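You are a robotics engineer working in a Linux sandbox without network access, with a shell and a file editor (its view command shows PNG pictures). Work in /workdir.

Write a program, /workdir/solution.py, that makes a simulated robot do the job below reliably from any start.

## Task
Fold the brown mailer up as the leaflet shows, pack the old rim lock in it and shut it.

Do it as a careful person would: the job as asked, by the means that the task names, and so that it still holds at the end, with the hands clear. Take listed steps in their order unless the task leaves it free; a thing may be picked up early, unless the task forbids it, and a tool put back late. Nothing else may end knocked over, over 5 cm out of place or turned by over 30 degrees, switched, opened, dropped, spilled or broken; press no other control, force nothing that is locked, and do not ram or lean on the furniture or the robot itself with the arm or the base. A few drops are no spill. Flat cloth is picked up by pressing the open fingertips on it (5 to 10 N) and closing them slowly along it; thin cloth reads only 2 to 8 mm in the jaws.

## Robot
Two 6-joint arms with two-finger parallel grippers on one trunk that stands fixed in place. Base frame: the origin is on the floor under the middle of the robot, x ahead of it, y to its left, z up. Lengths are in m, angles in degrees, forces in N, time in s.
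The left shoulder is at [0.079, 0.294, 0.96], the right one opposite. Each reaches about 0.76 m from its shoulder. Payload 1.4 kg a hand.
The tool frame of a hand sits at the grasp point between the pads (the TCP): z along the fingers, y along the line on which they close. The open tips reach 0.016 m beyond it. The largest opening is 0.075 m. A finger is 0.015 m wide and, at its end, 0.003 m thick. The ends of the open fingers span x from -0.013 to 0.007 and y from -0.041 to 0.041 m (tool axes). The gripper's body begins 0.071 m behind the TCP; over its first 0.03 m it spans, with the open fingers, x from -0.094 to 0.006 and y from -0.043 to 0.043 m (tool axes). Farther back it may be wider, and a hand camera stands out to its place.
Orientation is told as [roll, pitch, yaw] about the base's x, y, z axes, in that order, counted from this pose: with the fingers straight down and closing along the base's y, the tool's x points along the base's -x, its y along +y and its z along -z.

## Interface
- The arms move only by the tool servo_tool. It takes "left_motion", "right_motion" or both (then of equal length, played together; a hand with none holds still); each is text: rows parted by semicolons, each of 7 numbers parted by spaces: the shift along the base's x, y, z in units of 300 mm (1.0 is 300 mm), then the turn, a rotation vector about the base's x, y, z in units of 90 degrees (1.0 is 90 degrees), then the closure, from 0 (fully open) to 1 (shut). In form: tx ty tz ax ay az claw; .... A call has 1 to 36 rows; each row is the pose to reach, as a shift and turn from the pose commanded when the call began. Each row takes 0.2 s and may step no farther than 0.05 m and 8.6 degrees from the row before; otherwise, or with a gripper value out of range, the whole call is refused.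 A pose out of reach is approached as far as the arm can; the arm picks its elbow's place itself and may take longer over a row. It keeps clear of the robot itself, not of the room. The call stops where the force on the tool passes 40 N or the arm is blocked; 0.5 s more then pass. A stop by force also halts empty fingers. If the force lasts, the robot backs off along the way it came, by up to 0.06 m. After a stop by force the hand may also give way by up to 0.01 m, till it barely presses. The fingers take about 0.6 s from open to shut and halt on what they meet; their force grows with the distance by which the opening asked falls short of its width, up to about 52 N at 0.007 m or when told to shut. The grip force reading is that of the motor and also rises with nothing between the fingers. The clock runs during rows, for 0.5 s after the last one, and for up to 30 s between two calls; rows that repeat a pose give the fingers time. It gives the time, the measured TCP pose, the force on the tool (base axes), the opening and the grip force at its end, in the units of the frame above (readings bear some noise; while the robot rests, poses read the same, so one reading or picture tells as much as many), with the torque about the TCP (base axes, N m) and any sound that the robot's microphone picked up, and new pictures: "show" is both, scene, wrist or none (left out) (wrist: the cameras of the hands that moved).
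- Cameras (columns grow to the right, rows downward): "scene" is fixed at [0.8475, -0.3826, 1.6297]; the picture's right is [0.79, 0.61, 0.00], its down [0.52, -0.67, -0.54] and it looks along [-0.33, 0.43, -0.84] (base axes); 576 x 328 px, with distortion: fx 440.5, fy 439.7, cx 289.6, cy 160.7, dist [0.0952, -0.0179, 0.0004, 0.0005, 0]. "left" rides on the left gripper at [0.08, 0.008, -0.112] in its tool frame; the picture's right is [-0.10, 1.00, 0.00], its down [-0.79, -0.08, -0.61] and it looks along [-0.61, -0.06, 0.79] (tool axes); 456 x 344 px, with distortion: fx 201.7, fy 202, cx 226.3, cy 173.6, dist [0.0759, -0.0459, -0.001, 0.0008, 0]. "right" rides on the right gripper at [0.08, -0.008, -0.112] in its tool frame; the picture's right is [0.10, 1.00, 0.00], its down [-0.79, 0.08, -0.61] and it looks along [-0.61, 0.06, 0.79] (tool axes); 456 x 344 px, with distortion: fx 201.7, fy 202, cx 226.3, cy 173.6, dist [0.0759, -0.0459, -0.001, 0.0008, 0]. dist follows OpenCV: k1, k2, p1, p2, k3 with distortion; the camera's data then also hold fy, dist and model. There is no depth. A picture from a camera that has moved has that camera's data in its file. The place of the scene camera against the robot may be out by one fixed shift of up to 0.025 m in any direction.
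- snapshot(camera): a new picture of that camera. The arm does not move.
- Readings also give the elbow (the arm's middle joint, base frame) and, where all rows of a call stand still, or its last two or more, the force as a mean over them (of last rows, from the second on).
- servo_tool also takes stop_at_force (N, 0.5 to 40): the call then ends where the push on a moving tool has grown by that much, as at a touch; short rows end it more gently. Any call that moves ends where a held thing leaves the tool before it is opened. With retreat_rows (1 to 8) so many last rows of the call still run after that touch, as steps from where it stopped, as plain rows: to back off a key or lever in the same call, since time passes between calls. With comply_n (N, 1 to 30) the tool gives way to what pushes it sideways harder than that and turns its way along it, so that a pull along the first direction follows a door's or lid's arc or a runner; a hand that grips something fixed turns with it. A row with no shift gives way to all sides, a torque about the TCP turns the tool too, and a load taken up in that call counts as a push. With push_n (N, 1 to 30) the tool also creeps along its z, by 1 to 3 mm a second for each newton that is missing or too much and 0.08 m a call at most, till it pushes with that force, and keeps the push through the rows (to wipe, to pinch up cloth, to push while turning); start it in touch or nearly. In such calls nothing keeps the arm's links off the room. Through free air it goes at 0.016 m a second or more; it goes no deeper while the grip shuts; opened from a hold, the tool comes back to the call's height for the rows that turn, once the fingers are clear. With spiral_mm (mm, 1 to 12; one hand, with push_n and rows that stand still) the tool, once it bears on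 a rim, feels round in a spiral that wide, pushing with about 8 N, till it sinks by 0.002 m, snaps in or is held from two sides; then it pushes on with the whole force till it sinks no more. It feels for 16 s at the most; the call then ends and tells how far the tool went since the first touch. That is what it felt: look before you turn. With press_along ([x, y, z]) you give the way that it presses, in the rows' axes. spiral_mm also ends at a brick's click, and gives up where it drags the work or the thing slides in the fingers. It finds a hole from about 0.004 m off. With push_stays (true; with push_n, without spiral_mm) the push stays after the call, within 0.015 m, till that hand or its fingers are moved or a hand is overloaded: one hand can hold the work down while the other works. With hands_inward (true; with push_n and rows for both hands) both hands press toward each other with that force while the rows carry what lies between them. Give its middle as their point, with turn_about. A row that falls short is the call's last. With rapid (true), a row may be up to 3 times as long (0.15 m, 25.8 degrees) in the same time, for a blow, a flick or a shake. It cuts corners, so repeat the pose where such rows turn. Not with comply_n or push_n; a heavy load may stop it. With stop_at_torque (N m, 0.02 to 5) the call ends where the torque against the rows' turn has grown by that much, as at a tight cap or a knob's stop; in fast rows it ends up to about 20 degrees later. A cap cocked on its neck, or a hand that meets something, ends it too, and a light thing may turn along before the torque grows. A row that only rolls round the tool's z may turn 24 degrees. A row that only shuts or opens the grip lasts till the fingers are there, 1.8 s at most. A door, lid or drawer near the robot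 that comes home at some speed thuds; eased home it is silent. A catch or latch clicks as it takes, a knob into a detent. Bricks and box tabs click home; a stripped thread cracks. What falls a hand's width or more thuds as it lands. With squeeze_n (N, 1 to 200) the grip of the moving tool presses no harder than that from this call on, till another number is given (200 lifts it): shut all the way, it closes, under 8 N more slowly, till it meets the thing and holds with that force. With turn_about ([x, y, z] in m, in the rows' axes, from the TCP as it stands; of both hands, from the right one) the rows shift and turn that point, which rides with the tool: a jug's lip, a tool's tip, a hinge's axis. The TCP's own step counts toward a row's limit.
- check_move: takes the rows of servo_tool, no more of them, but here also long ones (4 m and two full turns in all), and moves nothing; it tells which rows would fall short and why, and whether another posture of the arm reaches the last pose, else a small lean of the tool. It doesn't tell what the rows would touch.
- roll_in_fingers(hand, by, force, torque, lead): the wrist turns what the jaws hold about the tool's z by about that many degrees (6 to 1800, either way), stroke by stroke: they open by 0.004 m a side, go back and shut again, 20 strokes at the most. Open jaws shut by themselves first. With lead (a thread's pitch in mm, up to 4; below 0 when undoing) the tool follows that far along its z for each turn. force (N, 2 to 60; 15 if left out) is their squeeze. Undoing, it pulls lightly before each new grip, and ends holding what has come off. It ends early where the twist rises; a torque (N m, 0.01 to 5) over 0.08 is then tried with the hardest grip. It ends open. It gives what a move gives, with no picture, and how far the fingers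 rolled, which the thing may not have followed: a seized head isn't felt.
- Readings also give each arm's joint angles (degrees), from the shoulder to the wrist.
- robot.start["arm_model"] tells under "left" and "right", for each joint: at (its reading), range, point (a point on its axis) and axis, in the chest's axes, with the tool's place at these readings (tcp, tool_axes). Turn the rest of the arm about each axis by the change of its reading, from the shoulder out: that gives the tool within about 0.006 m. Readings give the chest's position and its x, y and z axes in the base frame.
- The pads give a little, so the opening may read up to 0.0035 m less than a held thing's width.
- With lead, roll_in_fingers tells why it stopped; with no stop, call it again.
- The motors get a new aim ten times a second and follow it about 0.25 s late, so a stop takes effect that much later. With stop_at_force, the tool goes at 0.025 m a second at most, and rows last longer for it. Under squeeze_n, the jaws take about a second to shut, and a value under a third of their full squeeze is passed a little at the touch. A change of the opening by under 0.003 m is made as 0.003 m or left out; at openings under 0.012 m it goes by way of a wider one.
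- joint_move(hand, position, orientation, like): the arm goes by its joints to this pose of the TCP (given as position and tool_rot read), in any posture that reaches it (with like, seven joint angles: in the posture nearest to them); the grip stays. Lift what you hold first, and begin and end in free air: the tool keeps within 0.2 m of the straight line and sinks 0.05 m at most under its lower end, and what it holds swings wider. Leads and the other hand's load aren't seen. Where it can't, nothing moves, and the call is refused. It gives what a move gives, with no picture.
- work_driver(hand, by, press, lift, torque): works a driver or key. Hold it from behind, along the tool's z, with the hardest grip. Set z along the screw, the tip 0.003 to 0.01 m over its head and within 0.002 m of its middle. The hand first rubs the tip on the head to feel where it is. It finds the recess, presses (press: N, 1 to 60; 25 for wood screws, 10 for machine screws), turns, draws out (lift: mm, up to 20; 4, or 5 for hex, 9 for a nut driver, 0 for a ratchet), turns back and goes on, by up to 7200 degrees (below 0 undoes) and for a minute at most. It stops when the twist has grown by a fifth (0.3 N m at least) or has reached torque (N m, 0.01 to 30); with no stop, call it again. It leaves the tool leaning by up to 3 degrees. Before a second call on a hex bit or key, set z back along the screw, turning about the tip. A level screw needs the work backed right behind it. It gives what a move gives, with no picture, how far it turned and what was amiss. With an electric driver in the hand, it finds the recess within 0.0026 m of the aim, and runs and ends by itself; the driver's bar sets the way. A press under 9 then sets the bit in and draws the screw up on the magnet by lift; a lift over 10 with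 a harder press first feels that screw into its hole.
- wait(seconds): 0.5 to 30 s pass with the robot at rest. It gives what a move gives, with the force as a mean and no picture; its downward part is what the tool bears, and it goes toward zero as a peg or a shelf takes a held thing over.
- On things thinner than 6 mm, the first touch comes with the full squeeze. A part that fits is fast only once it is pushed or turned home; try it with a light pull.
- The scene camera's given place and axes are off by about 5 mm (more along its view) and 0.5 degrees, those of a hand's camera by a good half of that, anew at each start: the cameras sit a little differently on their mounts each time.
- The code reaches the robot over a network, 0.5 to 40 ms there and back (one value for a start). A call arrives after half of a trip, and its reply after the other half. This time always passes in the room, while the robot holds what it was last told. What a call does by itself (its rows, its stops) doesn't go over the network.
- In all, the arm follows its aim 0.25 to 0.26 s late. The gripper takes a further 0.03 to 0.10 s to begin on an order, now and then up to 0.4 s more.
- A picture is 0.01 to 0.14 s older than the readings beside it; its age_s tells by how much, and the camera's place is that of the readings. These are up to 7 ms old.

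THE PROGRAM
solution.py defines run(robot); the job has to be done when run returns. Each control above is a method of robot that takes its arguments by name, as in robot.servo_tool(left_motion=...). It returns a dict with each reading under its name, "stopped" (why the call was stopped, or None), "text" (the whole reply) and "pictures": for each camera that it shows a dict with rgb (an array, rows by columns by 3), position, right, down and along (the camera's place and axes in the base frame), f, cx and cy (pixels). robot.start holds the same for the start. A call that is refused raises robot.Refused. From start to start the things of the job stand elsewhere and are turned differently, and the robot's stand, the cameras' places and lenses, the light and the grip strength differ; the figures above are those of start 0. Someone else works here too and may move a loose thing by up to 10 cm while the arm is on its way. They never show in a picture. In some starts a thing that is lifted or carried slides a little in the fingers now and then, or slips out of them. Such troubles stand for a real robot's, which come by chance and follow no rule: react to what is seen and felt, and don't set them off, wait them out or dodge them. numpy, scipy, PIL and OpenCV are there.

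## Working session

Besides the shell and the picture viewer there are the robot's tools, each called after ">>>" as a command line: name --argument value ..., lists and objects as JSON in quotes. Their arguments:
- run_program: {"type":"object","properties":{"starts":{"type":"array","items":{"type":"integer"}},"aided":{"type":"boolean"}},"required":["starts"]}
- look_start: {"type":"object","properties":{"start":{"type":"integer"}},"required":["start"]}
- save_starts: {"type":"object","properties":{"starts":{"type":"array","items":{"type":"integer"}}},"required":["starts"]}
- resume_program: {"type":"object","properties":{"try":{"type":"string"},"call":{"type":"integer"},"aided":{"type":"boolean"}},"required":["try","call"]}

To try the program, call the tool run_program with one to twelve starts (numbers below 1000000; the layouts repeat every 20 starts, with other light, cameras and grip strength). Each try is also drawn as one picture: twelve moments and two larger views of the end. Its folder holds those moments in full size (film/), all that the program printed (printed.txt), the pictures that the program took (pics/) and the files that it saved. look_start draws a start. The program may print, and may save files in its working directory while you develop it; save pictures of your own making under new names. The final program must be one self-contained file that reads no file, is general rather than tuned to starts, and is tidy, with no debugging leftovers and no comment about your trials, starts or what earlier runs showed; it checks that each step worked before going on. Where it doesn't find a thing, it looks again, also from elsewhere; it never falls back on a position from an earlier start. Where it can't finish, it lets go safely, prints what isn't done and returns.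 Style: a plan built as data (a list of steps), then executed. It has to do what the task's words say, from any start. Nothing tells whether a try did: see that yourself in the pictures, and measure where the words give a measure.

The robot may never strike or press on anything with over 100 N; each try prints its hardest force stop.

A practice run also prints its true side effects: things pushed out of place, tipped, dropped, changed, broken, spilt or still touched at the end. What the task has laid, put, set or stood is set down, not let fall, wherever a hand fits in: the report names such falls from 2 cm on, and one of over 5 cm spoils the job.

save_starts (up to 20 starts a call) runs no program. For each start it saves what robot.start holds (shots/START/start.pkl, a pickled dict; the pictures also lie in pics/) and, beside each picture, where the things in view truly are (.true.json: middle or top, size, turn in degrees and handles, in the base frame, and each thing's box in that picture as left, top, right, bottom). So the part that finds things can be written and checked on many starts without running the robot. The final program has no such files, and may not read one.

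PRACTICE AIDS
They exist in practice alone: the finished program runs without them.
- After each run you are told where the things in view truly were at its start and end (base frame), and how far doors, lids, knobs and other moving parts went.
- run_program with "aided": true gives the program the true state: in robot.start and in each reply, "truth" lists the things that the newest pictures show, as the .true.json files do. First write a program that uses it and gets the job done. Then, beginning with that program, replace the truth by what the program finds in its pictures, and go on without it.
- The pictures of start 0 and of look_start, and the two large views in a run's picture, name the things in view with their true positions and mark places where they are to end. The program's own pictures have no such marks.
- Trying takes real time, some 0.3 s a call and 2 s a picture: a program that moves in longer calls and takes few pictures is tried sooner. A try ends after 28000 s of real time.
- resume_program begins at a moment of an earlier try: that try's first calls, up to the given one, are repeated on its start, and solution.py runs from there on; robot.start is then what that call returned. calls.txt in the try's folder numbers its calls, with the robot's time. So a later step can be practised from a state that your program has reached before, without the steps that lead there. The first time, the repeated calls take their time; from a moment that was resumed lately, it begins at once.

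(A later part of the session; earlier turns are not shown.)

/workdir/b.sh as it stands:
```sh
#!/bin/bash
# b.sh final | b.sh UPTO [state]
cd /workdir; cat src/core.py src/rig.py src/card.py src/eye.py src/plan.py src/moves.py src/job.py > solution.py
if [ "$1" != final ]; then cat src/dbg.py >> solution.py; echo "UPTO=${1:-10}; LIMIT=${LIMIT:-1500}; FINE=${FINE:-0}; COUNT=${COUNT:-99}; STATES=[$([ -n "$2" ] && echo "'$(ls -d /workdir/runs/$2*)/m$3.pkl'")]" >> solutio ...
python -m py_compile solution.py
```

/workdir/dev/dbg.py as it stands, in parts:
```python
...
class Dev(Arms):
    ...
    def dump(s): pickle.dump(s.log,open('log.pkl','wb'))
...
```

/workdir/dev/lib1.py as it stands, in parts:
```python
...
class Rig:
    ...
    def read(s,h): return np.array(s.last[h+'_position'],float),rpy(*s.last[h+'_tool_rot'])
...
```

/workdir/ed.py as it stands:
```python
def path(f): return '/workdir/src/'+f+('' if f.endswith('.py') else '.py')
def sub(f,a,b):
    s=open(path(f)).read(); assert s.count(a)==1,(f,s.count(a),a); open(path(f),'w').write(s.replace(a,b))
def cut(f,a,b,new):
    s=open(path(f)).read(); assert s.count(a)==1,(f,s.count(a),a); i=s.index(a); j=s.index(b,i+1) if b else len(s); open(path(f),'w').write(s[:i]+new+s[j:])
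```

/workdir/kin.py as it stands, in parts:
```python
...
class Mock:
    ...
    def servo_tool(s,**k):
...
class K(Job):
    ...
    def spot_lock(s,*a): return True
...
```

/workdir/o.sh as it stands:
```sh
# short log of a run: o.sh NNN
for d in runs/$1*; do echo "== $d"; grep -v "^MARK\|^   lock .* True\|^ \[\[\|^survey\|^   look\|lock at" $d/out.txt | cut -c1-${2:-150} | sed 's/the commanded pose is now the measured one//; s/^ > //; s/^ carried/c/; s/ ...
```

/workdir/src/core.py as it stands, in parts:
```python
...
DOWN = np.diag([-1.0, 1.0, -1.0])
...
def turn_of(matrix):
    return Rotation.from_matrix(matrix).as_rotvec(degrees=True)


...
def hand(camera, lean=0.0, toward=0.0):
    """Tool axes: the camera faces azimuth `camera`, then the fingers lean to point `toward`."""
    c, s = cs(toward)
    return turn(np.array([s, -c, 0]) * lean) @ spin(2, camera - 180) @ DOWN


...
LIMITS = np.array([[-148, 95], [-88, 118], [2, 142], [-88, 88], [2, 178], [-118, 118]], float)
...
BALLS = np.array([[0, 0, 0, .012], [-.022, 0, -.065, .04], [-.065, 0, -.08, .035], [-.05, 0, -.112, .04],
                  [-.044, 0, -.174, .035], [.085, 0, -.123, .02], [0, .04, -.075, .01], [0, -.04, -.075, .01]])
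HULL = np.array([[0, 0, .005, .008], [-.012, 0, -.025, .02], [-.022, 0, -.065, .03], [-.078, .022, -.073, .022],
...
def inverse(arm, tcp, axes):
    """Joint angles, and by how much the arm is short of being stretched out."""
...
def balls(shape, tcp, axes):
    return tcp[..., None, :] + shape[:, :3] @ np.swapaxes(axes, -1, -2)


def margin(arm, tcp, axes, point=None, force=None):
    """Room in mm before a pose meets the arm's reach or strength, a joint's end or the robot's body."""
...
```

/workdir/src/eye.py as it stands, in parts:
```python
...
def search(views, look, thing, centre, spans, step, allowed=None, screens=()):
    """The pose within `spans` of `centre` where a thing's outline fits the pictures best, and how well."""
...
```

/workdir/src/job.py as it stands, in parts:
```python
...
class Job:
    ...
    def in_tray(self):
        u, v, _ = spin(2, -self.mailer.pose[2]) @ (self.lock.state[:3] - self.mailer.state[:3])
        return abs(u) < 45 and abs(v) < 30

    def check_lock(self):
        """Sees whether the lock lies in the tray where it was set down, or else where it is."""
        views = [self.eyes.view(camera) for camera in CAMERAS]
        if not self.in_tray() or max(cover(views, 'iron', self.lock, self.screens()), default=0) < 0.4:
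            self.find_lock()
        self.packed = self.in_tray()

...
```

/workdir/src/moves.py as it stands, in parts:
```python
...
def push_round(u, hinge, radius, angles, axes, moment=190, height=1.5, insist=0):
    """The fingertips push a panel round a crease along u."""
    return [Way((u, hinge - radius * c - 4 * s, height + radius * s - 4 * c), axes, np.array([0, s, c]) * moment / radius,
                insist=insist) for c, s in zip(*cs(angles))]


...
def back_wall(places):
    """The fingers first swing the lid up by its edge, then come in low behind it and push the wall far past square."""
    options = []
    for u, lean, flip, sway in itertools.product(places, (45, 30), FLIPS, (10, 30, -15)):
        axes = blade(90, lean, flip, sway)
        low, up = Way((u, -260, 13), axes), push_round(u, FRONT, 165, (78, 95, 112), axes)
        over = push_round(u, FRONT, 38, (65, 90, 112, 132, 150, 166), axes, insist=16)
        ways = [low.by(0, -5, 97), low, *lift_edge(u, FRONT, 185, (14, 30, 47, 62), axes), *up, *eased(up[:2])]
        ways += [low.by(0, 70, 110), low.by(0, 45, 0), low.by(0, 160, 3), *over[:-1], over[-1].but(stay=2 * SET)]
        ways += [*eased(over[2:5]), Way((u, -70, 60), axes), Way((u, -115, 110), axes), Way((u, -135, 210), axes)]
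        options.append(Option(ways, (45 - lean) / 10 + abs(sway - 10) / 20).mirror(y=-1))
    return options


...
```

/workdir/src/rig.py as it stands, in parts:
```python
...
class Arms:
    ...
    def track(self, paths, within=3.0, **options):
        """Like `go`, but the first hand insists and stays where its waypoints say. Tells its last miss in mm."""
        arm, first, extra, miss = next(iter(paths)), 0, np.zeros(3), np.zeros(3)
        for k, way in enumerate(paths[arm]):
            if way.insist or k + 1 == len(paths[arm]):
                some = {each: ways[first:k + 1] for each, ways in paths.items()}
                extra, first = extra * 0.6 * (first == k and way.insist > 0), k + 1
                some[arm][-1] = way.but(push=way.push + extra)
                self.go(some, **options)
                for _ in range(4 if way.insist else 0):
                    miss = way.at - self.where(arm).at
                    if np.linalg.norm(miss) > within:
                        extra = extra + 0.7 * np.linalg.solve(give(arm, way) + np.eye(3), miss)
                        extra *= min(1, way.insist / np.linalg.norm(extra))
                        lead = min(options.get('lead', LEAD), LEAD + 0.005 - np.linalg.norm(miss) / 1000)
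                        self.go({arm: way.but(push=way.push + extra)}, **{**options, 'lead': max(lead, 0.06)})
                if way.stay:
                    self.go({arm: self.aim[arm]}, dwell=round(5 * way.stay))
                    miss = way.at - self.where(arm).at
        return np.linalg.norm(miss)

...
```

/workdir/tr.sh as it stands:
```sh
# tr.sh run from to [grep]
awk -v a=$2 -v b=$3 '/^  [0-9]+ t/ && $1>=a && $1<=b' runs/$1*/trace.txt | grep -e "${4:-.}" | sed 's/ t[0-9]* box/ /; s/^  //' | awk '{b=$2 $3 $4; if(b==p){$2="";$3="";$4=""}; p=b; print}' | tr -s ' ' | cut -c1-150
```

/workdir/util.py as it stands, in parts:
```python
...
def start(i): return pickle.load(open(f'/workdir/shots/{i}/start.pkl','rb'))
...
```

```bash
cd /workdir && cat > /tmp/p.py <<'E'
from ed import *
sub('core',"[-.044, 0, -.174, .035], [.085, 0, -.123, .02], [0, .04, -.075, .01], [0, -.04, -.075, .01]])",
"""[-.044, 0, -.174, .035], [.085, 0, -.123, .02], [-.004, .05, -.057, .011], [-.004, -.05, -.057, .011],
                  [-.078, .045, -.069, .018], [-.078, -.045, -.069, .018]])""")
sub('rig',"for _ in range(4 if way.insist else 0):","for _ in range(max(4, round(0.6 * way.insist)) if way.insist else 0):")
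sub('moves',"push_round(u, FRONT, 38, (65, 90, 112, 132, 150, 166), axes, insist=16)","push_round(u, FRONT, 44, (65, 90, 112, 132, 150, 166), axes, insist=18)")
E
python /tmp/p.py; cat kin.py kall.sh; cat src/eye.py
```

```text
# kinematic mock of the whole job over layouts
from lib import *
from scipy.spatial.transform import Rotation as Rot
R0=np.diag([-1.,1.,-1.])
class Mock:
    class Refused(Exception): pass
    def __init__(s,i): s.start=start(i); s.cur=dict(s.start); s.calls=0; s.hold=0.002
    def servo_tool(s,**k):
        r=dict(s.cur); r['stopped']=None; r['text']=''; s.calls+=1
        for h in('left','right'):
            if h+'_motion' in k:
                A=np.array([[float(x) for x in row.split()] for row in k[h+'_motion'].split(';')]); assert len(A)<=36
                D=np.vstack([np.zeros(7),A]); assert np.linalg.norm(np.diff(D[:,:3],axis=0),axis=1).max()*.3<=.05
                Q=Rot.from_rotvec(D[:,3:6]*np.pi/2); assert np.degrees((Q[1:]*Q[:-1].inv()).magnitude()).max()<=8.6
                r[h+'_position']=np.array(r[h+'_position'])+A[-1,:3]*.3; r[h+'_tool_rot']=(Q[-1]*Rot.from_euler('xyz',r[h+'_tool_rot'],degrees=True)).as_euler('xyz',degrees=True); r[h+'_width']=max(.075*(1-A[-1,6]),s.hold); n=len(A)
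        r['time']+=n*.2+.5; s.cur=r; return r
LAY=pickle.load(open('layouts.pkl','rb'))
LOCKS={0:(.684,-.074,-79),1:(.599,.351,-3),2:(.532,.282,160),3:(.588,-.172,35),4:(.548,-.125,168),5:(.527,-.156,-155),6:(.625,-.109,-138),7:(.539,-.122,-48),8:(.545,.376,-109),9:(.599,.306,164),10:(.535,-.128,63),11:(.64,-.132,96),12:(.513,-.032,-102),13:(.537,-.188,-57),14:(.609,-.003,-24),15:(.59,.274,-154),16:(.563,.015,61),17:(.524,.013,-128),18:(.569,-.189,-48),19:(.607,-.176,1)}
import lib
lib.bare=lambda views,poses:bare0([View("scene",J.robot.start["pictures"]["scene"],None,np.zeros(12))],poses)
bare0=bare
class K(Job):
    def survey(s):
        m=truth(s.i)['brown mailer']; s.mailer.pose=(*m['centre'][:2],m['yaw']); s.edge,s.leaflet.pose=LAY[s.i]; s.lock.pose=LOCKS[s.i]; s.o=[]; s.looks=0; s.warn=[]; s.surveyed=True
        for arm in SIDE: s.perch(arm)
        go=s.arms.go
        def go2(paths,**k):
            for h,w in paths.items():
                w=[w] if isinstance(w,Way) else w; m=room(h,[a.slack() for a in w],(0,0,0))[0]; o=s.arms.aim[OTHER[h]]
                c=arms_apart(*(stack(w),(o.tcp,o.axes))[::SIDE[h]]).min()
                if m<-2: s.o.append('!m%.0f'%m+(str(w[-1].at.round())+str(w[-1].joints(h).round()) if m<-10 else ''))
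                if c<-3 and len(paths)<2: s.o.append('!c%.0f'%c)
            go(paths,**k)
        s.arms.go=go2; s.arms.settle=lambda arm:None; s.arms.track=lambda paths,within=0,**k:(go2(paths,**k),0)[1]; s.eyes.view=lambda *a:None
    def look(s,*a,**k): s.looks+=1; return []
    def find_lock(s): pass
    def spot_lock(s,*a): return True
    def carry(s,o,route,end):
        s.o.append('[%s%d %.0f %.0f %.0f]'%(''.join(a[0] for a in o),len(route),*(end*[100,100,1])[:2],wrap(end[2]))); Job.carry(s,o,route,end)
    def station(s,steps):
        r=Job.station(s,steps); s.o.append('%d%s%.0f'%(r[0].stage,r[1][0],r[0].rank(s,s.mailer.pose[None])[0,1])); s.robot.hold=.056 if isinstance(r[0],Pack) else .002; return r
    def pack(s,*a): Job.pack(s,*a); s.robot.hold=.002
    def let_go(s):
        s.o.append("LETGO")
        if not s.crowded: raise KeyError
    def set_aside(s): s.robot.hold=.056; Job.set_aside(s); s.robot.hold=.002; s.o.append("ASIDE%s"%s.lock.pose.round(2))
for st in PLAN:
    if st.play is Job.pack: st.play=K.pack
    if st.play is Job.set_aside: st.play=K.set_aside
rt=Planner.route
def rt2(s,*a):
    r=rt(s,*a)
    if r[1]<5: J.o.append('!r%.0f'%r[1])
    return r
Planner.route=rt2
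if __name__=='__main__':
  for i in map(int,sys.argv[1:]):
    t=time.time(); J=K(Mock(i%20)); J.i=i%20; LOCKS[0]=(.712,.02,-80) if i==20 else LOCKS[0]; J.eyes.view=lambda *a:None; J.survey()
    if i>=20: pass
    try: J.work_off(PLAN)
    except KeyError: pass
    print(i,' '.join(J.o),'| t%.0f cpu%.0f calls%d looks%d'%(J.robot.cur['time'],time.time()-t,J.robot.calls,J.looks),flush=True)
export OMP_NUM_THREADS=1 OPENBLAS_NUM_THREADS=1; python kin.py 0 1 2 3 4 5 6 7 8 9 > /tmp/k0.txt 2>&1 & python kin.py 10 11 12 13 14 15 16 17 18 19 > /tmp/k1.txt 2>&1; wait; cat /tmp/k0.txt /tmp/k1.txt | sed 's/calls.*//'


# ---------------------------------------------------------------- seeing

CAMERAS = ('left', 'right', 'scene')
ERRORS = {'hand': [0.6, 0.6, 0.6, 2, 2.5, 3, 3, 3, 3, 0.35, 0.35, 0.35], 'scene': [1] * 6 + [15] * 3 + [0.6] * 3}
PLAY = {'hand': [0.08, 0.12, 0.12, 0.4, 0.35, 0.35] + [0.4] * 3 + [0.05] * 3, 'scene': [1] * 6 + [0.3] * 3 + [0.02] * 3}


def lattice(*ranges, count=4):
    return np.array(list(itertools.product(*(np.linspace(low, high, count) for low, high in ranges)))) / 1000


def solids(arm, tcp, axes, gap):
    """Clouds of points whose hulls cover an arm: its links first, then its hand."""
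    joints = forward(arm, inverse(arm, tcp, axes)[0])[2]
    links = [(joints[k:k + 2, None] + lattice(*[(-42, 42)] * 3, count=2)).reshape(-1, 3) for k in range(4)]
    parts = [lattice((-94, 8), (-62, 62), (-101, -69)), lattice((-85, 0), (-40, 40), (-215, -101))]
    parts += [np.vstack([lattice((-7, 8), (gap / 2 - 1, gap / 2 + 4), (17, 17)),
                         lattice((-94, 8), (gap / 2 - 1, gap / 2 + 27), (-71, -71))]) * (1, s, 1) for s in (1, -1)]
    return links + [tcp + part @ axes.T for part in [lattice((0, 110), (-22, 22), (-145, -97))] + parts]


def sample(layer, pixels, outside=np.nan):
    flat = np.nan_to_num(pixels, nan=-9).astype(np.float32).reshape(-1, 2)
    rows = np.vstack([flat, np.zeros((-len(flat) % 1000, 2), np.float32)]).reshape(-1, 1000, 2)
    return cv2.remap(layer, rows, None, cv2.INTER_LINEAR, borderValue=outside).ravel()[:len(flat)].reshape(pixels.shape[:-1])


def axes_of(picture):
    return Rotation.from_matrix(np.column_stack([picture['right'], picture['down'], picture['along']])).as_matrix()


class View:
    """One picture, where its camera stood, and what its pixels look like."""

    def __init__(self, camera, picture, mount, errors):
        self.camera, self.picture, self.mount = camera, picture, mount
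        self.kind, self.play = 'hand' if mount else 'scene', np.zeros(12)
        if mount:
            tool = axes_of(picture) @ mount[1].T
            self.joints = inverse(camera, picture['position'] - tool @ mount[0], tool)[0]
        self.stand = self.corrected(errors)
        rgb = cv2.GaussianBlur(picture['rgb'].astype(np.float32), (0, 0), 0.7)
        red, blue, self.light = rgb[..., 0], rgb[..., 2], rgb.max(-1)
        brown = (red - blue) / (red + blue + 30)
        cast = np.median(np.append(brown[(self.light > 70) & (brown < 0.17)], 0.06))
        self.warm = red * (1 - cast) - blue * (1 + cast)
        self.brown = np.clip((self.warm / (red + blue + 30) - 0.05) / 0.12, 0, 1)
        self.hidden = np.zeros(red.shape, np.uint8)

    def corrected(self, errors):
        """The camera's place and axes, given the errors of the arm's six joints and of the camera's mount."""
        errors, place, axes = errors + self.play, np.array(self.picture['position']), axes_of(self.picture)
        if self.mount:
            tcp, tool = forward(self.camera, self.joints + errors[:6])[:2]
            place, axes = tcp + tool @ self.mount[0], tool @ self.mount[1]
        return place + axes @ errors[6:9] / 1000, axes @ turn(errors[9:])

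    def project(self, points, stand=None):
        place, axes = stand or self.stand
        lens, local = self.picture, (points - place) @ axes
        flat = local[..., :2] / np.where(local[..., 2:] > 0.015, local[..., 2:], np.nan)
        (x, y), (k1, k2, p1, p2, k3) = np.moveaxis(flat, -1, 0), lens['dist']
        r = np.minimum(x * x + y * y, 2.2)
        scale = 1 + r * (k1 + r * (k2 + r * k3)) + 2 * (p1 * y + p2 * x)
        return np.stack([lens['f'] * (x * scale + p2 * r) + lens['cx'], lens['fy'] * (y * scale + p1 * r) + lens['cy']], -1)

    def hulls(self, clouds):
        mask = np.zeros_like(self.hidden)
        for pixels in map(self.project, clouds):
            pixels = np.clip(pixels[np.isfinite(pixels[:, 0])], -9999, 9999)
            if len(pixels) > 2:
                cv2.fillConvexPoly(mask, cv2.convexHull(pixels.round().astype(np.int32)), 1)
        return mask

    def outline(self, faces):
        mask = np.zeros_like(self.hidden)
        for pixels in map(self.project, faces):
            if np.isfinite(pixels).all():
                cv2.fillPoly(mask, [(16 * np.clip(pixels, -9999, 9999)).round().astype(np.int32)], 1, shift=4)
        return mask

    def layer(self, look, screens=()):
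        """How much each pixel looks 'brown', 'grey', 'white' or like 'iron', from 0 to 1; not a number where hidden.

        The lock's iron is told from a shadow by the bright specks on it."""
        hidden = self.hidden | cv2.dilate(self.outline(screens), np.ones((7, 7), np.uint8))
        layer = {'brown': self.brown, 'grey': 1 - self.brown, 'white': (self.shade() + 0.3) / 0.8 * (1 - self.brown)}.get(look)
        if look == 'iron':
            solid = cv2.morphologyEx(self.shade(), cv2.MORPH_OPEN, cv2.getStructuringElement(cv2.MORPH_ELLIPSE, (11, 11)))
            specks = np.clip(self.shade() - solid - 0.3, 0, 0.4) * (solid < -0.4) * (hidden == 0)
            layer = -solid / 1.7 * np.minimum(200 * cv2.GaussianBlur(specks, (0, 0), 11), 1)
        return np.where(hidden, np.nan, np.clip(layer, 0, 1)).astype(np.float32)

    def shade(self):
        """The logarithm of each pixel's brightness against that of the table."""
        usual = np.median(np.append(self.light[(self.brown < 0.3) & (self.hidden == 0) & (self.light > 60)], 110))
        return np.log((self.light + 5) / (usual + 5)).astype(np.float32)

    def evidence(self, edge, leaflet, target):
        """For each pixel, the area in square mm that speaks for card being there (above 0) or against it."""
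        (place, axes), lens = self.stand, self.picture
        y, x = np.indices(self.hidden.shape)
        rays = np.dstack([(x - lens['cx']) / lens['f'], (y - lens['cy']) / lens['fy'], np.ones(x.shape)]) @ axes.T
        spots = place[:2] + rays[..., :2] * (TABLE - place[2]) / np.minimum(rays[..., 2:], -0.05)
        plain = (np.abs(spots @ edge[:2] - edge[2] - 0.3) < 0.29) & (self.outline(leaflet.shown()) == 0)
        weights = np.where(self.brown > 0.5, plain, -1.0 * (self.shade() > -0.7)) * (self.hidden == 0)
        return (weights * (1000 * math.dist(place, target) / lens['f']) ** 2).astype(np.float32)

    def silhouette(self, rims, faces):
        """The edge points that should show against the background: their indices, pixels and outward normals."""
        at, along, out, off = np.moveaxis(self.project(rims), 1, 0)
        normal = (along - at)[:, ::-1] * (1, -1)
        normal /= np.linalg.norm(normal, axis=1, keepdims=True) + 1e-9
        normal *= np.sign(((out - at) * normal).sum(1, keepdims=True))
        at = at + normal * np.abs(((off - at) * normal).sum(1, keepdims=True)) * CARD / 2
        probes = at[:, None] + normal[:, None] * [[-3], [2], [4]]
        covered, hidden = (sample(mask.astype(np.float32), probes, 1) for mask in (self.outline(faces), self.hidden))
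        shown = np.flatnonzero((covered[:, 1:].max(1) < 0.3) & (covered[:, 0] > 0.5) & (hidden.max(1) < 0.1))
        return shown, at[shown], normal[shown]

    def shift(self, at, normal, most=36):
        """The shift in pixels that lays these edge points best onto the card's outline."""
        steps, layer = np.arange(-most, most + 1, 3), self.layer('brown')
        shifts = np.stack(np.meshgrid(steps, steps), -1).reshape(-1, 1, 2)
        contrast = sample(layer, at + shifts - 4 * normal) - sample(layer, at + shifts + 4 * normal)
        return shifts[np.argmax(np.nansum(contrast, 1) - 0.02 * np.abs(shifts).sum((1, 2)))]

    def edges(self, at, normal, reach):
        """How far along each normal the card ends, in pixels; not a number where it is not seen to."""
        steps = np.arange(-reach - 2.5, reach + 2.6, 0.5)
        line = at[:, None] + normal[:, None] * steps[:, None]
        warm, brown, steps = sample(self.warm, line), sample(self.layer('brown'), line), steps[5:-5]
        drop = np.nan_to_num(np.maximum(warm[:, 3:-7] - warm[:, 7:-3], 0) * (brown[:, :-10] - brown[:, 10:] > 0.55))
        peak = steps[np.argmax(drop * (1 - 0.5 * (steps / reach) ** 2), 1)]
        weight = drop ** 3 * (np.abs(steps - peak[:, None]) < 1.6)
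        return np.where(weight.any(1), weight @ steps / (weight.sum(1) + 1e-9), np.nan)


def contrast(layers, pairs, poses, most=1.0):
    """For each pose, by how much the inner points of the pairs stand out from the outer ones, on average."""
    total, count = np.zeros(len(poses)), np.zeros(len(poses))
    for (view, layer), first in itertools.product(layers, range(0, len(poses), 2000)):
        some = slice(first, first + 2000)
        values = sample(layer, view.project(placed(pairs.reshape(-1, 3), poses[some])))
        steps = np.clip(values[:, ::2] - values[:, 1::2], -most, most) / most
        total[some] += np.nansum(steps, 1)
        count[some] += np.isfinite(steps).sum(1)
    return total / (count + len(pairs) / 2)


def search(views, look, thing, centre, spans, step, allowed=None, screens=()):
    """The pose within `spans` of `centre` where a thing's outline fits the pictures best, and how well."""
    layers, size = [(view, view.layer(look, screens)) for view in views], np.abs(thing.pairs(0)[..., :2]).max()
    steps = np.array([step, step, np.degrees(1.3 * step / size)])
    while True:
        lines = [np.linspace(-span, span, 2 * math.ceil(span / one) + 1) for span, one in zip(spans, steps)]
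        poses = centre + np.stack(np.meshgrid(*lines), -1).reshape(-1, 3)
        poses = poses[allowed(poses)] if allowed and allowed(poses).any() else poses
        scores = contrast(layers, thing.pairs(max(900 * steps[0], 4), 3 if len(poses) > 3000 else 1), poses,
                          0.3 if look == 'iron' else 1)
        centre, spans, steps = poses[scores.argmax()], 1.2 * steps, steps / 2.5
        if steps[0] < 0.0008:
            return centre, scores.max()


def snap(view, thing):
    """The pose close to a thing's own where its edges lie on the sharpest steps in brightness."""
    layer, pairs, pose = np.where(view.hidden, np.nan, view.shade()), thing.pairs(1.2).reshape(-1, 3), thing.pose
    for span in (12, 2):
        poses = pose + lattice((-span, span), (-span, span), (-1500 * span, 1500 * span), count=21)
        values = sample(layer, view.project(placed(pairs, poses)))
        pose = poses[np.nansum(np.minimum(np.abs(values[:, ::2] - values[:, 1::2]), 0.5), 1).argmax()]
    return pose


def cover(views, look, thing, screens=()):
    """For each picture that shows enough of a thing, how much its silhouette has its look."""
    values = [view.layer(look, screens)[view.outline(thing.shown()) > 0] for view in views]
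    return [np.nanmean(some) for some in values if np.isfinite(some).sum() > max(60, len(some) / 3)]


def bare(views, poses):
    """Whether the grey of the table is seen all round each of these poses."""
    points = placed(lattice((-100, 100), (-80, 80), (0, 0), count=3)[::3] + (0, 0, TABLE), poses)
    votes = np.nansum([sample(view.layer('grey'), view.project(points)) - 0.6 for view in views], 0)
    return (votes >= 0).all(1) & ((votes > 0).sum(1) > 6)


def agreement(maps, thing):
    """The area of card in the thing's silhouettes, less the area there that is plainly not card."""
    faces = thing.shown()
    return sum(float(cv2.sumElems(weights * view.outline(faces))[0]) for view, weights in maps)


def scan(maps, thing, name, angles):
    """Sets a crease to the angle that agrees best with the pictures, favouring the angle that it has."""
    usual, scores = thing[name], []
    for angle in (usual, *angles):
        thing[name] = angle
        scores.append(agreement(maps, thing) - 5 * abs(angle - usual))
    thing[name] = (usual, *angles)[np.argmax(scores)]


def table_edge(views, near):
    """The table's edge between the robot and a point on the table, as its inward normal and its offset."""
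    layers, angle, gap = [(view, view.layer('grey')) for view in views], np.degrees(np.arctan2(near[1], near[0])), 0.13
    for turns, gaps, inset in ((80, 0.17, 0.012), (5, 0.016, 0.005), (1, 0.004, 0.003)):
        angles, gaps = (a.ravel() for a in np.meshgrid(angle + turns * np.linspace(-1, 1, 41), gap + gaps * np.linspace(-1, 1, 29)))
        pairs = np.array([[(s * inset, along, TABLE) for s in (1, -1)] for along in np.linspace(-0.3, 0.35, 60)])
        best = contrast(layers, pairs, np.column_stack([near[:2] - gaps[:, None] * np.transpose(cs(angles)), angles])).argmax()
        angle, gap = angles[best], gaps[best]
    return np.array([*cs(angle), near[:2] @ cs(angle) - gap])


class Eyes:
    """Takes pictures and fits the mailer to them, along with the errors of the arms and of the cameras."""

    def __init__(self, arms):
        self.arms, self.errors, self.mounts = arms, np.zeros((3, 12)), {}
        self.sureness = np.diag(np.ravel([ERRORS['hand'], ERRORS['hand'], ERRORS['scene']]) ** -2.0)
        for arm in SIDE:
            (tcp, axes), picture = arms.reading(arm), arms.robot.start['pictures'][arm]
            self.mounts[arm] = axes.T @ (picture['position'] - tcp), axes.T @ axes_of(picture)

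    def view(self, camera):
        picture = self.arms.robot.snapshot(camera=camera)['pictures'][camera]
        view = View(camera, picture, self.mounts.get(camera), self.errors[CAMERAS.index(camera)])
        clouds = [lattice((-60, 155), (-430, 430), (803, 857), count=6)]
        for arm in SIDE:
            if arm != camera:
                clouds += solids(arm, *self.arms.pose(arm), self.arms.width(arm))
            else:
                tool = view.stand[1] @ view.mount[1].T
                clouds += solids(arm, view.stand[0] - tool @ view.mount[0], tool, self.arms.width(arm))[5:]
        view.hidden = cv2.dilate(view.hulls(clouds), np.ones((9, 9), np.uint8))
        return view

    def fit(self, views, thing, doubt, reaches=(12, 9, 6, 4, 3, 3), rough=(), learn=False):
        """Refines the thing's state, each part by about its `doubt`. Tells how much of the outline each view shows."""
        size, prior = len(thing.state), np.r_[thing.state, self.errors.ravel(), np.zeros(12 * len(views))]
        sureness = np.diag(np.r_[doubt, np.ones(36), np.ravel([PLAY[view.kind] for view in views])] ** -2.0)
        sureness[size:size + 36, size:size + 36] = self.sureness
        guess = prior + np.r_[np.zeros(size + 36), np.ravel([view.play for view in views])]
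        for reach in reaches:
            rows = self.linearise(views, thing, guess, reach, rough if reach == reaches[0] else ())
            slopes, misses = (np.concatenate(parts) for parts in zip(*rows))
            slopes, misses, step = slopes[np.isfinite(misses)], misses[np.isfinite(misses)], np.zeros(len(guess))
            for scale in (reach, reach / 2, reach / 4, reach / 4):
                weighted = slopes.T / (1 + ((misses - slopes @ step) / scale) ** 2) / max(reach / 2.5, 1.5) ** 2
                total = weighted @ slopes + sureness
                step = np.linalg.solve(total, weighted @ misses + sureness @ (prior - guess))
            guess = guess + step
        thing.state = guess[:size]
        if learn:
            self.errors = guess[size:size + 36].reshape(3, 12)
            self.sureness = np.linalg.inv(np.linalg.inv(total)[size:size + 36, size:size + 36])
            self.arms.offset.update(zip(SIDE, self.errors[:2, :6]))
        return np.array([((np.abs(misses - slopes @ step) < 1.5).sum(), len(misses)) for slopes, misses in rows])

    def linearise(self, views, thing, guess, reach, rough):
        """For each view: how its edge points move with each unknown, and how far they are from the card's edge."""
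        size, rows = len(thing.state), []
        rims, faces = np.concatenate(thing.parts(thing.rims, guess[:size])), thing.parts(thing.faces, guess[:size])
        centres = [some[:, 0] for some in thing.rims]
        nudged = np.array([np.concatenate(thing.parts(centres, guess[:size] + nudge)) for nudge in 0.1 * np.eye(size)])
        for k, view in enumerate(views):
            shared, own = size + 12 * CAMERAS.index(view.camera), size + 36 + 12 * k
            errors, view.play = guess[shared:shared + 12], guess[own:own + 12]
            view.stand = view.corrected(errors)
            shown, at, normal = view.silhouette(rims, faces)
            slopes, misses = np.zeros((len(shown), len(guess))), np.zeros(0)
            if len(shown):
                moved = [*view.project(nudged[:, shown])] + [view.project(rims[shown, 0], view.corrected(errors + nudge))
                                                            for nudge in 0.1 * np.eye(12)]
                moved = np.nan_to_num(((moved - view.project(rims[shown, 0])) * normal).sum(-1).T) / 0.1
                slopes[:, :size] = moved[:, :size]
                slopes[:, shared:shared + 12] = slopes[:, own:own + 12] = moved[:, size:]
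                shift = view.shift(at, normal) if view in rough else np.zeros(2)
                misses = view.edges(at + shift, normal, reach) + (normal * shift).sum(1)
            rows.append((slopes, misses))
        return rows
```

```bash
cd /workdir && python - <<'E'
s=open('kin.py').read()
s=s.replace("    def spot_lock(s,*a): return True\n","    def spot_lock(s,*a): return True\n    def check_lock(s): s.packed=s.in_tray()\n").replace("bare0=bare\n","bare0=bare; lib.snap=lambda view,thing:thing.pose\n")
open('kin.py','w').write(s)
E
./b.sh 5 081_start32 248
```

```text
(no output)
```

>>> resume_program --try "081_start32" --call 248 --aided true

```text
start 32: the program ran to its end; ended at 807 s after 251 calls; force stops 0; side effects: none; picture: runs/083_start32/film.png
truly, at the start (base frame, m): brown mailer middle [0.264, 0.129, 0.741], turned -11.0 degrees; old rim lock middle [0.513, -0.032, 0.75], turned -102.0 degrees; brown mailer inside top [0.264, 0.133, 0.743], turned -11.0 degrees; brown mailer lid middle [0.29, 0.272, 0.741], turned to -0.0 degrees (shut 90.0, open 0.0); brown mailer back wall middle [0.277, 0.202, 0.741], turned to -0.0 degrees (shut 90.0, open 0.0); brown mailer right lid wing middle [0.383, 0.256, 0.741], turned to 0.0 degrees (shut 90.0, open 0.0); brown mailer right back ear middle [0.381, 0.181, 0.741], turned to 0.0 degrees (shut 90.0, open 0.0); brown mailer tuck flap middle [0.303, 0.339, 0.741], turned to -0.0 degrees (shut 90.0, open 0.0); brown mailer right outer wall middle [0.374, 0.109, 0.741], turned to -0.0 degrees (shut 90.0, open 0.0); brown mailer left lid wing middle [0.198, 0.291, 0.741], turned to 0.0 degrees (shut 90.0, open 0.0); mailer leaflet middle [0.506, 0.391, 0.873], turned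 -33.0 degrees; brown mailer right wall top middle [0.401, 0.104, 0.741], turned to 0.0 degrees (shut 90.0, open 0.0); brown mailer left back ear middle [0.173, 0.22, 0.741], turned to 0.0 degrees (shut 90.0, open 0.0); brown mailer right inner wall middle [0.427, 0.099, 0.741], turned to 0.0 degrees (shut 90.0, open 0.0); brown mailer front wall middle [0.25, 0.057, 0.741], turned to 0.0 degrees (shut 90.0, open 0.0); brown mailer left outer wall middle [0.153, 0.15, 0.741], turned to -0.0 degrees (shut 90.0, open 0.0)
truly, at the end (base frame, m): brown mailer middle [0.473, -0.094, 0.741], turned -95.0 degrees; old rim lock middle [0.675, 0.039, 0.75], turned -46.0 degrees; brown mailer inside top [0.477, -0.095, 0.743], turned -95.0 degrees; brown mailer left lid wing middle [0.545, -0.006, 0.836], turned to -0.5 degrees (shut 90.0, open 0.0); brown mailer left wall top middle [0.48, -0.01, 0.789], turned to 92.0 degrees (shut 90.0, open 0.0); brown mailer tuck flap middle [0.555, -0.102, 0.901], turned to 1.2 degrees (shut 90.0, open 0.0); brown mailer left outer wall middle [0.481, -0.006, 0.766], turned to 89.4 degrees (shut 90.0, open 0.0); brown mailer left inner wall middle [0.48, -0.013, 0.766], turned to 87.1 degrees (shut 90.0, open 0.0); brown mailer lid middle [0.537, -0.1, 0.836], turned to -15.8 degrees (shut 90.0, open 0.0); brown mailer front wall middle [0.424, -0.09, 0.765], turned to 90.4 degrees (shut 90.0, open 0.0); brown mailer back wall middle [0.523, -0.099, 0.766], turned to 89.4 degrees (shut 90.0, open 0.0); brown mailer right wall top middle [0.466, -0.179, 0.789], turned to 91.8 degrees (shut 90.0, open 0.0); brown mailer right lid wing middle [0.529, -0.194, 0.836], turned to -1.3 degrees (shut 90.0, open 0.0); brown mailer right inner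 wall middle [0.466, -0.176, 0.766], turned to 87.3 degrees (shut 90.0, open 0.0); brown mailer right outer wall middle [0.466, -0.183, 0.766], turned to 89.4 degrees (shut 90.0, open 0.0); mailer leaflet middle [0.506, 0.391, 0.873], turned -33.0 degrees
truly, parts that move: brown mailer lid turns from 90 (shut) to 0 (open) degrees: -0 at the start, -36.2 to 3.6 on the way, -15.8 at the end; brown mailer back wall turns from 90 (shut) to 0 (open) degrees: -0 at the start, -0 to 157.7 on the way, 89.4 at the end; brown mailer right lid wing turns from 90 (shut) to 0 (open) degrees: 0 at the start, -1.7 to 0.2 on the way, -1.3 at the end; brown mailer right back ear turns from 90 (shut) to 0 (open) degrees: 0 at the start, -68.7 to 130.5 on the way, 89.4 at the end; brown mailer tuck flap turns from 90 (shut) to 0 (open) degrees: -0 at the start, -0 to 2 on the way, 1.2 at the end; brown mailer right outer wall turns from 90 (shut) to 0 (open) degrees: -0 at the start, -0 to 90.5 on the way, 89.4 at the end; brown mailer left lid wing turns from 90 (shut) to 0 (open) degrees: 0 at the start, -0.5 to 0.1 on the way, -0.5 at the end; brown mailer right wall top turns from 90 (shut) to 0 (open) degrees: 0 at the start, 0 to 98.4 on the way, 91.8 at the end
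```

```bash
cd /workdir && bash o.sh 083; bash tr.sh 083 275 365 "ba=\|lbe=" | cut -c1-140; grep "stroke" runs/083*/trace.txt | head -2; bash tr.sh 083 440 500 "lt=\|rt=\|ba="
```

```text
== runs/083_start32
back wall: left m25 18/2; c left(-25 -54 15) 7 to(439 -92 -90) miss(15 2 -2); left back ear: left m25 3/4; right back ear: right m25 3/0; left front ear: left m25 1/4; right front ear: right m25 1/0; left wall: left m25 0/13; 451 click; right wall: right m25 0/10; 486 click; END t807 real699 ['pack the lock', 'left wing in']; 
276 (368 -95 -32) |l(-38 34 41) e(1 0 -3) w0 ba=100
277 |l(-39 23 37) e(0 2 0) w0 |r(22 -18 3) e(-1 -1 0) w0 ba=117
278 |l(-39 14 30) e(-1 3 3) w0 |r(22 -18 3) e(-1 -1 0) w0 ba=134 li=-1
282 |l(-39 13 29) e(-1 2 2) w0 lbe=-2 rbe=-2
283 |l(-39 12 27) e(-1 6 11) w0 |r(23 -19 3) e(0 -2 0) w0 ba=138 li=-6 lbe=-6 rbe=-6
284 |l(-39 11 25) e(-1 5 9) w0 li=-8 lbe=-9 rbe=-9
285 |l(-39 10 25) e(-1 5 9) w0 ba=140 lbe=-12 rbe=-12
286 |l(-39 9 24) e(-1 4 8) w0 li=-12 lbe=-15 rbe=-15
287 |l(-39 9 23) e(-1 3 7) w0 ba=142
288 (368 -96 -32) |l(-40 9 22) e(-1 3 6) w0 li=-14 lbe=-19 rbe=-19
289 |l(-40 9 22) e(-1 2 6) w0 lbe=-21 rbe=-21
290 |l(-40 8 21) e(-1 2 5) w0 ba=146 li=-18 lbe=-25 rbe=-25
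291 |l(-40 8 20) e(-1 1 4) w0 lbe=-28 rbe=-28
294 |l(-40 8 20) e(-1 1 3) w0 lbe=-30 rbe=-30
295 |l(-40 6 16) e(-1 -1 0) w0 ba=154 li=-30 lbe=-56 rbe=-56
296 |l(-40 5 15) e(-1 -2 -1) w0 ba=158 li=-36 lbe=-69 rbe=-69
297 |l(-42 132 212) e(0 -1 2) w0 |r(22 -18 3) e(-1 -2 0) w0 fr=50 ba=93 li=-16 lbe=-36 rbe=-36
313 (371 -94 -33) |l(-30 -60 13) e(1 -1 -2) w75 fr=47 ba=90
315 (374 -85 -32) |l(-30 -63 12) e(0 5 -3) w2 fr=87 ba=87
339 (451 -89 -92) |l(-67 18 16) e(0 1 0) w0 |r(26 -52 13) e(3 3 -2) w2 ba=79 lbe=158
341 |l(-157 96 73) e(0 0 -3) w0 |r(26 -53 13) e(3 2 -2) w2 lbe=94
364 (458 -91 -91) |r(56 25 19) e(-1 3 3) w0 |l(-30 -66 10) e(0 2 -5) w2 ba=82 rbe=130
   stroke miss 3
   stroke miss 1
444 (471 -95 -93) |r(41 -51 24) e(0 2 -1) w2 ro=10 tilt=12
446 (471 -98 -94) |r(39 -53 12) e(4 0 -3) w2 lo=13 lt=7 li=6 ro=1 tilt=0
447 (473 -99 -95) |l(-73 -12 22) e(0 -1 2) w52 |r(39 -54 12) e(4 1 -3) w2 lfe=89 lbe=89 lo=89 lt=98 li=61
448 (472 -94 -94) |l(-88 -10 27) e(5 0 -1) w8 lt=68 li=112
451 |l(-87 -14 8) e(6 -4 -2) w9 lt=83 li=98
457 |l(-83 -9 51) e(2 1 0) w0 lt=92 li=87
479 (474 -92 -94) |l(-51 -65 24) e(0 0 -1) w2 tilt=13
481 (475 -89 -94) |l(-46 -68 10) e(-3 -3 -5) w2 ro=12 rt=7 ri=6 tilt=0
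482 |r(62 -5 19) e(4 0 -1) w52 |l(-46 -68 10) e(-3 -2 -5) w2 rfe=89 rbe=89 ro=89 rt=98 ri=60
483 (474 -94 -95) |r(76 -4 24) e(-2 -2 -4) w9 rt=70 ri=110
486 (473 -94 -95) |r(78 -5 3) e(0 -5 -7) w9 ba=89 rt=83 ri=97
490 |r(73 -7 50) e(0 -4 -1) w0 rt=92 ri=87
```

```bash
cd /workdir && (bash kall.sh > /tmp/kall.txt 2>&1; echo done >> /tmp/kall.txt) ; cat /tmp/kall.txt | cut -c1-420
```

```text
Still running in the background as job /tmp/bash_jobs.1000/c92655755679 (pid 13163).
```

```bash
cd /workdir && sed 's/\[\([lr]*\)[0-9]* [-0-9 ]*\]/\1/g' /tmp/kall.txt | cut -c1-300
```

```text
0 lr 1r23 2r22 l 3l25 4l14 l 4l25 4r25 4r25 5l25 5r25 6r21 l 6r25 l 7l21 8l25 8r17 l 9l25 10l25 | t611 cpu65 
1 l 1r25 2r25 3l13 l 4r25 4r25 4l23 4l23 5r25 5l13 l 7l25 8r15 l 8r25 l 9l25 10l25 | t546 cpu38 
2 lr 1r10 2r9 3l13 l 4r25 4r25 4l15 4l14 l 5l23 5r16 l 7l25 8r22 8l24 l 9l25 10l25 | t555 cpu48 
3 l 1r22 2r21 3l21 l 4r25 4l25 4r25 4l22 5r25 5l25 7r19 l 8l25 8r18 l 9r25 10r25 | t535 cpu58 
4 lr lr l l 1r24 2r22 r 3l25 l 4l25 4r25 4l25 4r20 5r25 5l25 l 7r25 8l25 8r14 l 9l25 10l25 | t620 cpu87 
5 l 1r24 2r23 3l25 r 4r25 4r21 r 4r25 4r25 5r25 5l25 7r25 8r25 l 8l25 9r17 10r17 | t527 cpu65 
6 l !c-21 1r25 2r25 3l25 l 4l25 4l25 4r25 4r18 5l25 5r25 7r17 l 8l25 8r25 l 9r25 10r25 | t542 cpu46 
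7 lr lr 1r25 2r25 r 3l25 l 4r25 4r25 4l25 4l18 5r25 5l13 l 7r25 8r25 l 8l25 9r17 10r17 | t594 cpu52 
8 lr !m-8 !m-8 !m-8 lr 1r25 2r24 3l11 l 4l25 4r25 4l25 4r23 5l24 5r14 l 7l24 8l17 8r16 l 9l25 10l25 | t571 cpu51 
9 l lr lr lr 1r25 2r25 3l25 l 4r25 4l25 4r25 4l25 5l25 5r17 l 7l25 8r23 8l19 l 9l25 10l25 | t608 cpu49 
10 lr l lr 1r21 2r21 3l11 r 4l25 4r25 4l25 4r19 5l25 5r25 l 7r25 8l16 l 8r25 9l15 10l15 | t587 cpu83 
11 lr l 1r25 2r25 3l21 l 4l25 4r25 4l24 4r21 5l25 5r25 6r25 6r25 l 7r25 8r20 8l15 9r17 10r24 | t586 cpu62 
break the back crease: the lock may be in the way
12 lr lr LETGO ASIDE[   0.7   -0.2 -162. ] lr lr l 1r25 2r24 3l16 r 4r25 4l25 4r25 4l22 5r25 5l24 7r23 l 8l25 8r14 l 9r25 10r25 | t678 cpu122 
13 lr lr l l l l 1r3 lr lr l lr 2r11 l 3l25 4r18 l 4r25 4r25 4l25 5r25 5l25 7r15 8r25 l 8r25 9r24 10r24 | t740 cpu191 
14 l l 1r23 2r22 3l25 l 4r25 4l25 4r25 4l14 5r25 5l25 r 7l25 8r25 8l25 l 9l25 10l25 | t550 cpu51 
15 l 1r25 2r25 3l14 l 4r25 4l25 4r25 4l25 5r23 5l14 l 7l24 8r23 8l17 l 9l25 10l25 | t553 cpu38 
16 lr 1r9 lr 2r25 3l21 l 4r25 4l25 4r24 4l16 5r25 5l17 l 7r25 8l25 8r18 9r24 10r25 | t563 cpu37 
break the back crease: the lock may be in the way
17 lr LETGO ASIDE[   0.7   -0.1 -178. ] lr lr lr 1r22 2r22 3l20 l 4l25 4r25 4l24 4r25 5l25 5r25 7r20 l 8l25 8r15 9r24 10r25 | t606 cpu101 
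18 lr lr lr lr 1r19 2r18 3l25 l 4r25 4l25 4l23 4r13 5r25 5l25 l 7r25 8r25 l 8l25 9r23 10r23 | t594 cpu58 
19 l l 1r24 2r24 l 3r25 4l23 l 4l25 4r25 4r20 5l25 5r25 l 7r25 8r25 8l21 l 9r25 10r25 | t567 cpu57 
done
```

```bash
cd /workdir && python - <<'E'
from ed import *
sub('moves',"(65, 90, 112, 132, 150, 166), axes, insist=18","(65, 90, 112, 132, 150, 171), axes, insist=18")
E
git diff 2>/dev/null | head -0; cat src/core.py | sed 's/\[-.004, .05, -.057, .011\], \[-.004, -.05, -.057, .011\],/[0, .04, -.075, .01], [0, -.04, -.075, .01],/; s/\[-.078, .045, -.069, .018\], \[-.078, -.045, -.069, .018\]\])/])/' > solution.py && cat >> solution.py <<'E'
import pickle
def run(robot):
    rng=np.random.default_rng(1); arm='right'; res=[]
    robot.servo_tool(right_motion='0 0 0 0 0 0 1'); robot.servo_tool(right_motion='0 0 0 0 0 0 1;0 0 0 0 0 0 1')
    p0=np.array(robot.start[arm+'_position']); m0=Rotation.from_euler('xyz',robot.start[arm+'_tool_rot'],degrees=True).as_matrix()@DOWN
    while len(res)<260:
        ax=hand(rng.uniform(0,360),rng.uniform(0,50),rng.uniform(0,360)); y=rng.uniform(-.3,.12); z=rng.choice([.755,.76,.77,.8])
        a=np.array([.36,y,z]); b=np.array([.1,y,z]); hi=np.array([.36,y,.9])
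        xs=np.linspace(a,b,53); ms=margin(arm,xs,np.repeat(ax[None],53,0)); k=np.argmax(ms<0)
        if ms[0]<10 or margin(arm,hi,ax)<5 or k==0: continue
        q,slack=inverse(arm,xs[min(k+4,52)],ax)
        if np.minimum(q-LIMITS[:,0],LIMITS[:,1]-q).min()<2: continue
        b=xs[min(k+8,52)]
        rows=[(*(p-p0)/.3,*turn_of(ax@m0.T)/90,1) for p in (hi,a,b)]
        try: r=robot.check_move(right_motion=';'.join(' '.join('%.5f'%x for x in row) for row in rows))
        except robot.Refused as e: print('ref',e); continue
        res.append((ax,a,b,r['text']))
    pickle.dump(res,open('res.pkl','wb'))
E
```

```text
(no output)
```

>>> run_program --starts '[4]' --aided true

```text
start 4: the program ran to its end; ended at 4 s after 262 calls; force stops 0; side effects: none; picture: runs/084_start4/film.png
truly, at the start (base frame, m): brown mailer middle [0.292, 0.089, 0.741], turned -10.0 degrees; old rim lock middle [0.548, -0.125, 0.75], turned 168.0 degrees; brown mailer inside top [0.292, 0.093, 0.743], turned -10.0 degrees; brown mailer lid middle [0.316, 0.232, 0.741], turned to -0.0 degrees (shut 90.0, open 0.0); brown mailer back wall middle [0.304, 0.162, 0.741], turned to -0.0 degrees (shut 90.0, open 0.0); brown mailer tuck flap middle [0.328, 0.3, 0.741], turned to -0.0 degrees (shut 90.0, open 0.0); brown mailer right lid wing middle [0.409, 0.217, 0.741], turned to 0.0 degrees (shut 90.0, open 0.0); brown mailer left lid wing middle [0.224, 0.249, 0.741], turned to 0.0 degrees (shut 90.0, open 0.0); brown mailer right back ear middle [0.408, 0.142, 0.741], turned to 0.0 degrees (shut 90.0, open 0.0); brown mailer left back ear middle [0.199, 0.178, 0.741], turned to 0.0 degrees (shut 90.0, open 0.0); brown mailer right outer wall middle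 [0.402, 0.07, 0.741], turned to -0.0 degrees (shut 90.0, open 0.0); brown mailer left outer wall middle [0.181, 0.108, 0.741], turned to -0.0 degrees (shut 90.0, open 0.0); brown mailer right wall top middle [0.429, 0.065, 0.741], turned to 0.0 degrees (shut 90.0, open 0.0); brown mailer left wall top middle [0.154, 0.113, 0.741], turned to -0.0 degrees (shut 90.0, open 0.0); brown mailer right inner wall middle [0.455, 0.061, 0.741], turned to 0.0 degrees (shut 90.0, open 0.0); brown mailer front wall middle [0.279, 0.017, 0.741], turned to 0.0 degrees (shut 90.0, open 0.0)
truly, at the end (base frame, m): brown mailer middle [0.292, 0.089, 0.741], turned -10.0 degrees; old rim lock middle [0.548, -0.125, 0.75], turned 168.0 degrees; brown mailer inside top [0.292, 0.093, 0.743], turned -10.0 degrees; brown mailer lid middle [0.316, 0.232, 0.741], turned to -0.0 degrees (shut 90.0, open 0.0); brown mailer back wall middle [0.304, 0.162, 0.741], turned to -0.0 degrees (shut 90.0, open 0.0); brown mailer tuck flap middle [0.328, 0.3, 0.741], turned to -0.0 degrees (shut 90.0, open 0.0); brown mailer right lid wing middle [0.409, 0.217, 0.741], turned to 0.0 degrees (shut 90.0, open 0.0); brown mailer left lid wing middle [0.224, 0.249, 0.741], turned to 0.0 degrees (shut 90.0, open 0.0); brown mailer right back ear middle [0.408, 0.142, 0.741], turned to 0.0 degrees (shut 90.0, open 0.0); brown mailer left back ear middle [0.199, 0.178, 0.741], turned to 0.0 degrees (shut 90.0, open 0.0); brown mailer right outer wall middle [0.402, 0.07, 0.741], turned to -0.0 degrees (shut 90.0, open 0.0); brown mailer left outer wall middle [0.181, 0.108, 0.741], turned to -0.0 degrees (shut 90.0, open 0.0); brown mailer right wall top middle [0.429, 0.065, 0.741], turned to 0.0 degrees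 (shut 90.0, open 0.0); brown mailer left wall top middle [0.154, 0.113, 0.741], turned to -0.0 degrees (shut 90.0, open 0.0); brown mailer right inner wall middle [0.455, 0.061, 0.741], turned to 0.0 degrees (shut 90.0, open 0.0); brown mailer front wall middle [0.279, 0.017, 0.741], turned to 0.0 degrees (shut 90.0, open 0.0)
truly, parts that move: brown mailer lid turns from 90 (shut) to 0 (open) degrees: -0 at the start, -0 to -0 on the way, -0 at the end; brown mailer back wall turns from 90 (shut) to 0 (open) degrees: -0 at the start, -0 to -0 on the way, -0 at the end; brown mailer tuck flap turns from 90 (shut) to 0 (open) degrees: -0 at the start, -0 to -0 on the way, -0 at the end; brown mailer right lid wing turns from 90 (shut) to 0 (open) degrees: 0 at the start, 0 to 0 on the way, 0 at the end; brown mailer left lid wing turns from 90 (shut) to 0 (open) degrees: 0 at the start, 0 to 0 on the way, 0 at the end; brown mailer right back ear turns from 90 (shut) to 0 (open) degrees: 0 at the start, 0 to 0 on the way, 0 at the end; brown mailer left back ear turns from 90 (shut) to 0 (open) degrees: 0 at the start, 0 to 0 on the way, 0 at the end; brown mailer right outer wall turns from 90 (shut) to 0 (open) degrees: -0 at the start, -0 to -0 on the way, -0 at the end
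```

```bash
cd /workdir && cat > a_.py <<'E'
from lib import *
A,B=[pickle.load(open('runs/%s_start4/res.pkl'%r,'rb')) for r in ('082','084')]
def sh(t):
    m=re.search(r"row 3 \(row 3: the arm would meet the robot's body; short by ([\d.]+)",t); return float(m[1]) if m else 0
d=np.array([sh(b[3])-sh(a[3]) for a,b in zip(A,B)]); print(np.percentile(d*1000,[0,5,25,50,75,95,100]))
D=[]
for ax,a,b,t in B:
    if sh(t) and 'row 1' not in t and 'row 2' not in t: D.append((b+[sh(t),0,0],ax))
tcp=np.array([d[0] for d in D]); ax=np.array([d[1] for d in D])
def pl(B):
    at=balls(B,tcp,ax); dx,dz=at[...,0]-.153,np.maximum(at[...,2]-.855,.805-at[...,2])
    return 1000*(np.hypot(np.maximum(dx,0),np.maximum(dz,0))+np.minimum(np.maximum(dx,dz),0)-B[:,3]-.018).min(1)
for y in (0,-20,-30,-37):
    b=BALLS.copy(); b[6:,1]+=np.sign(b[6:,1])*y/1000; print(y,np.percentile(pl(b),[0,5,25,50,75,90,95,99,100]))
E
python a_.py
```

```text
[-39.  -27.1 -17.    0.    0.    0.    5. ]
0 [-35.5 -30.  -22.2 -16.2 -11.4  -7.3  -3.8  -3.2  -2.1]
-20 [-25.3 -19.6 -14.3 -10.3  -6.3  -3.8  -3.2  -1.6  -0.7]
-30 [-25.3 -19.3 -13.2  -9.   -3.5   3.3   4.1   5.2   5.9]
-37 [-25.3 -19.3 -13.2  -9.   -3.5   3.7   6.2   7.8   8.3]
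```

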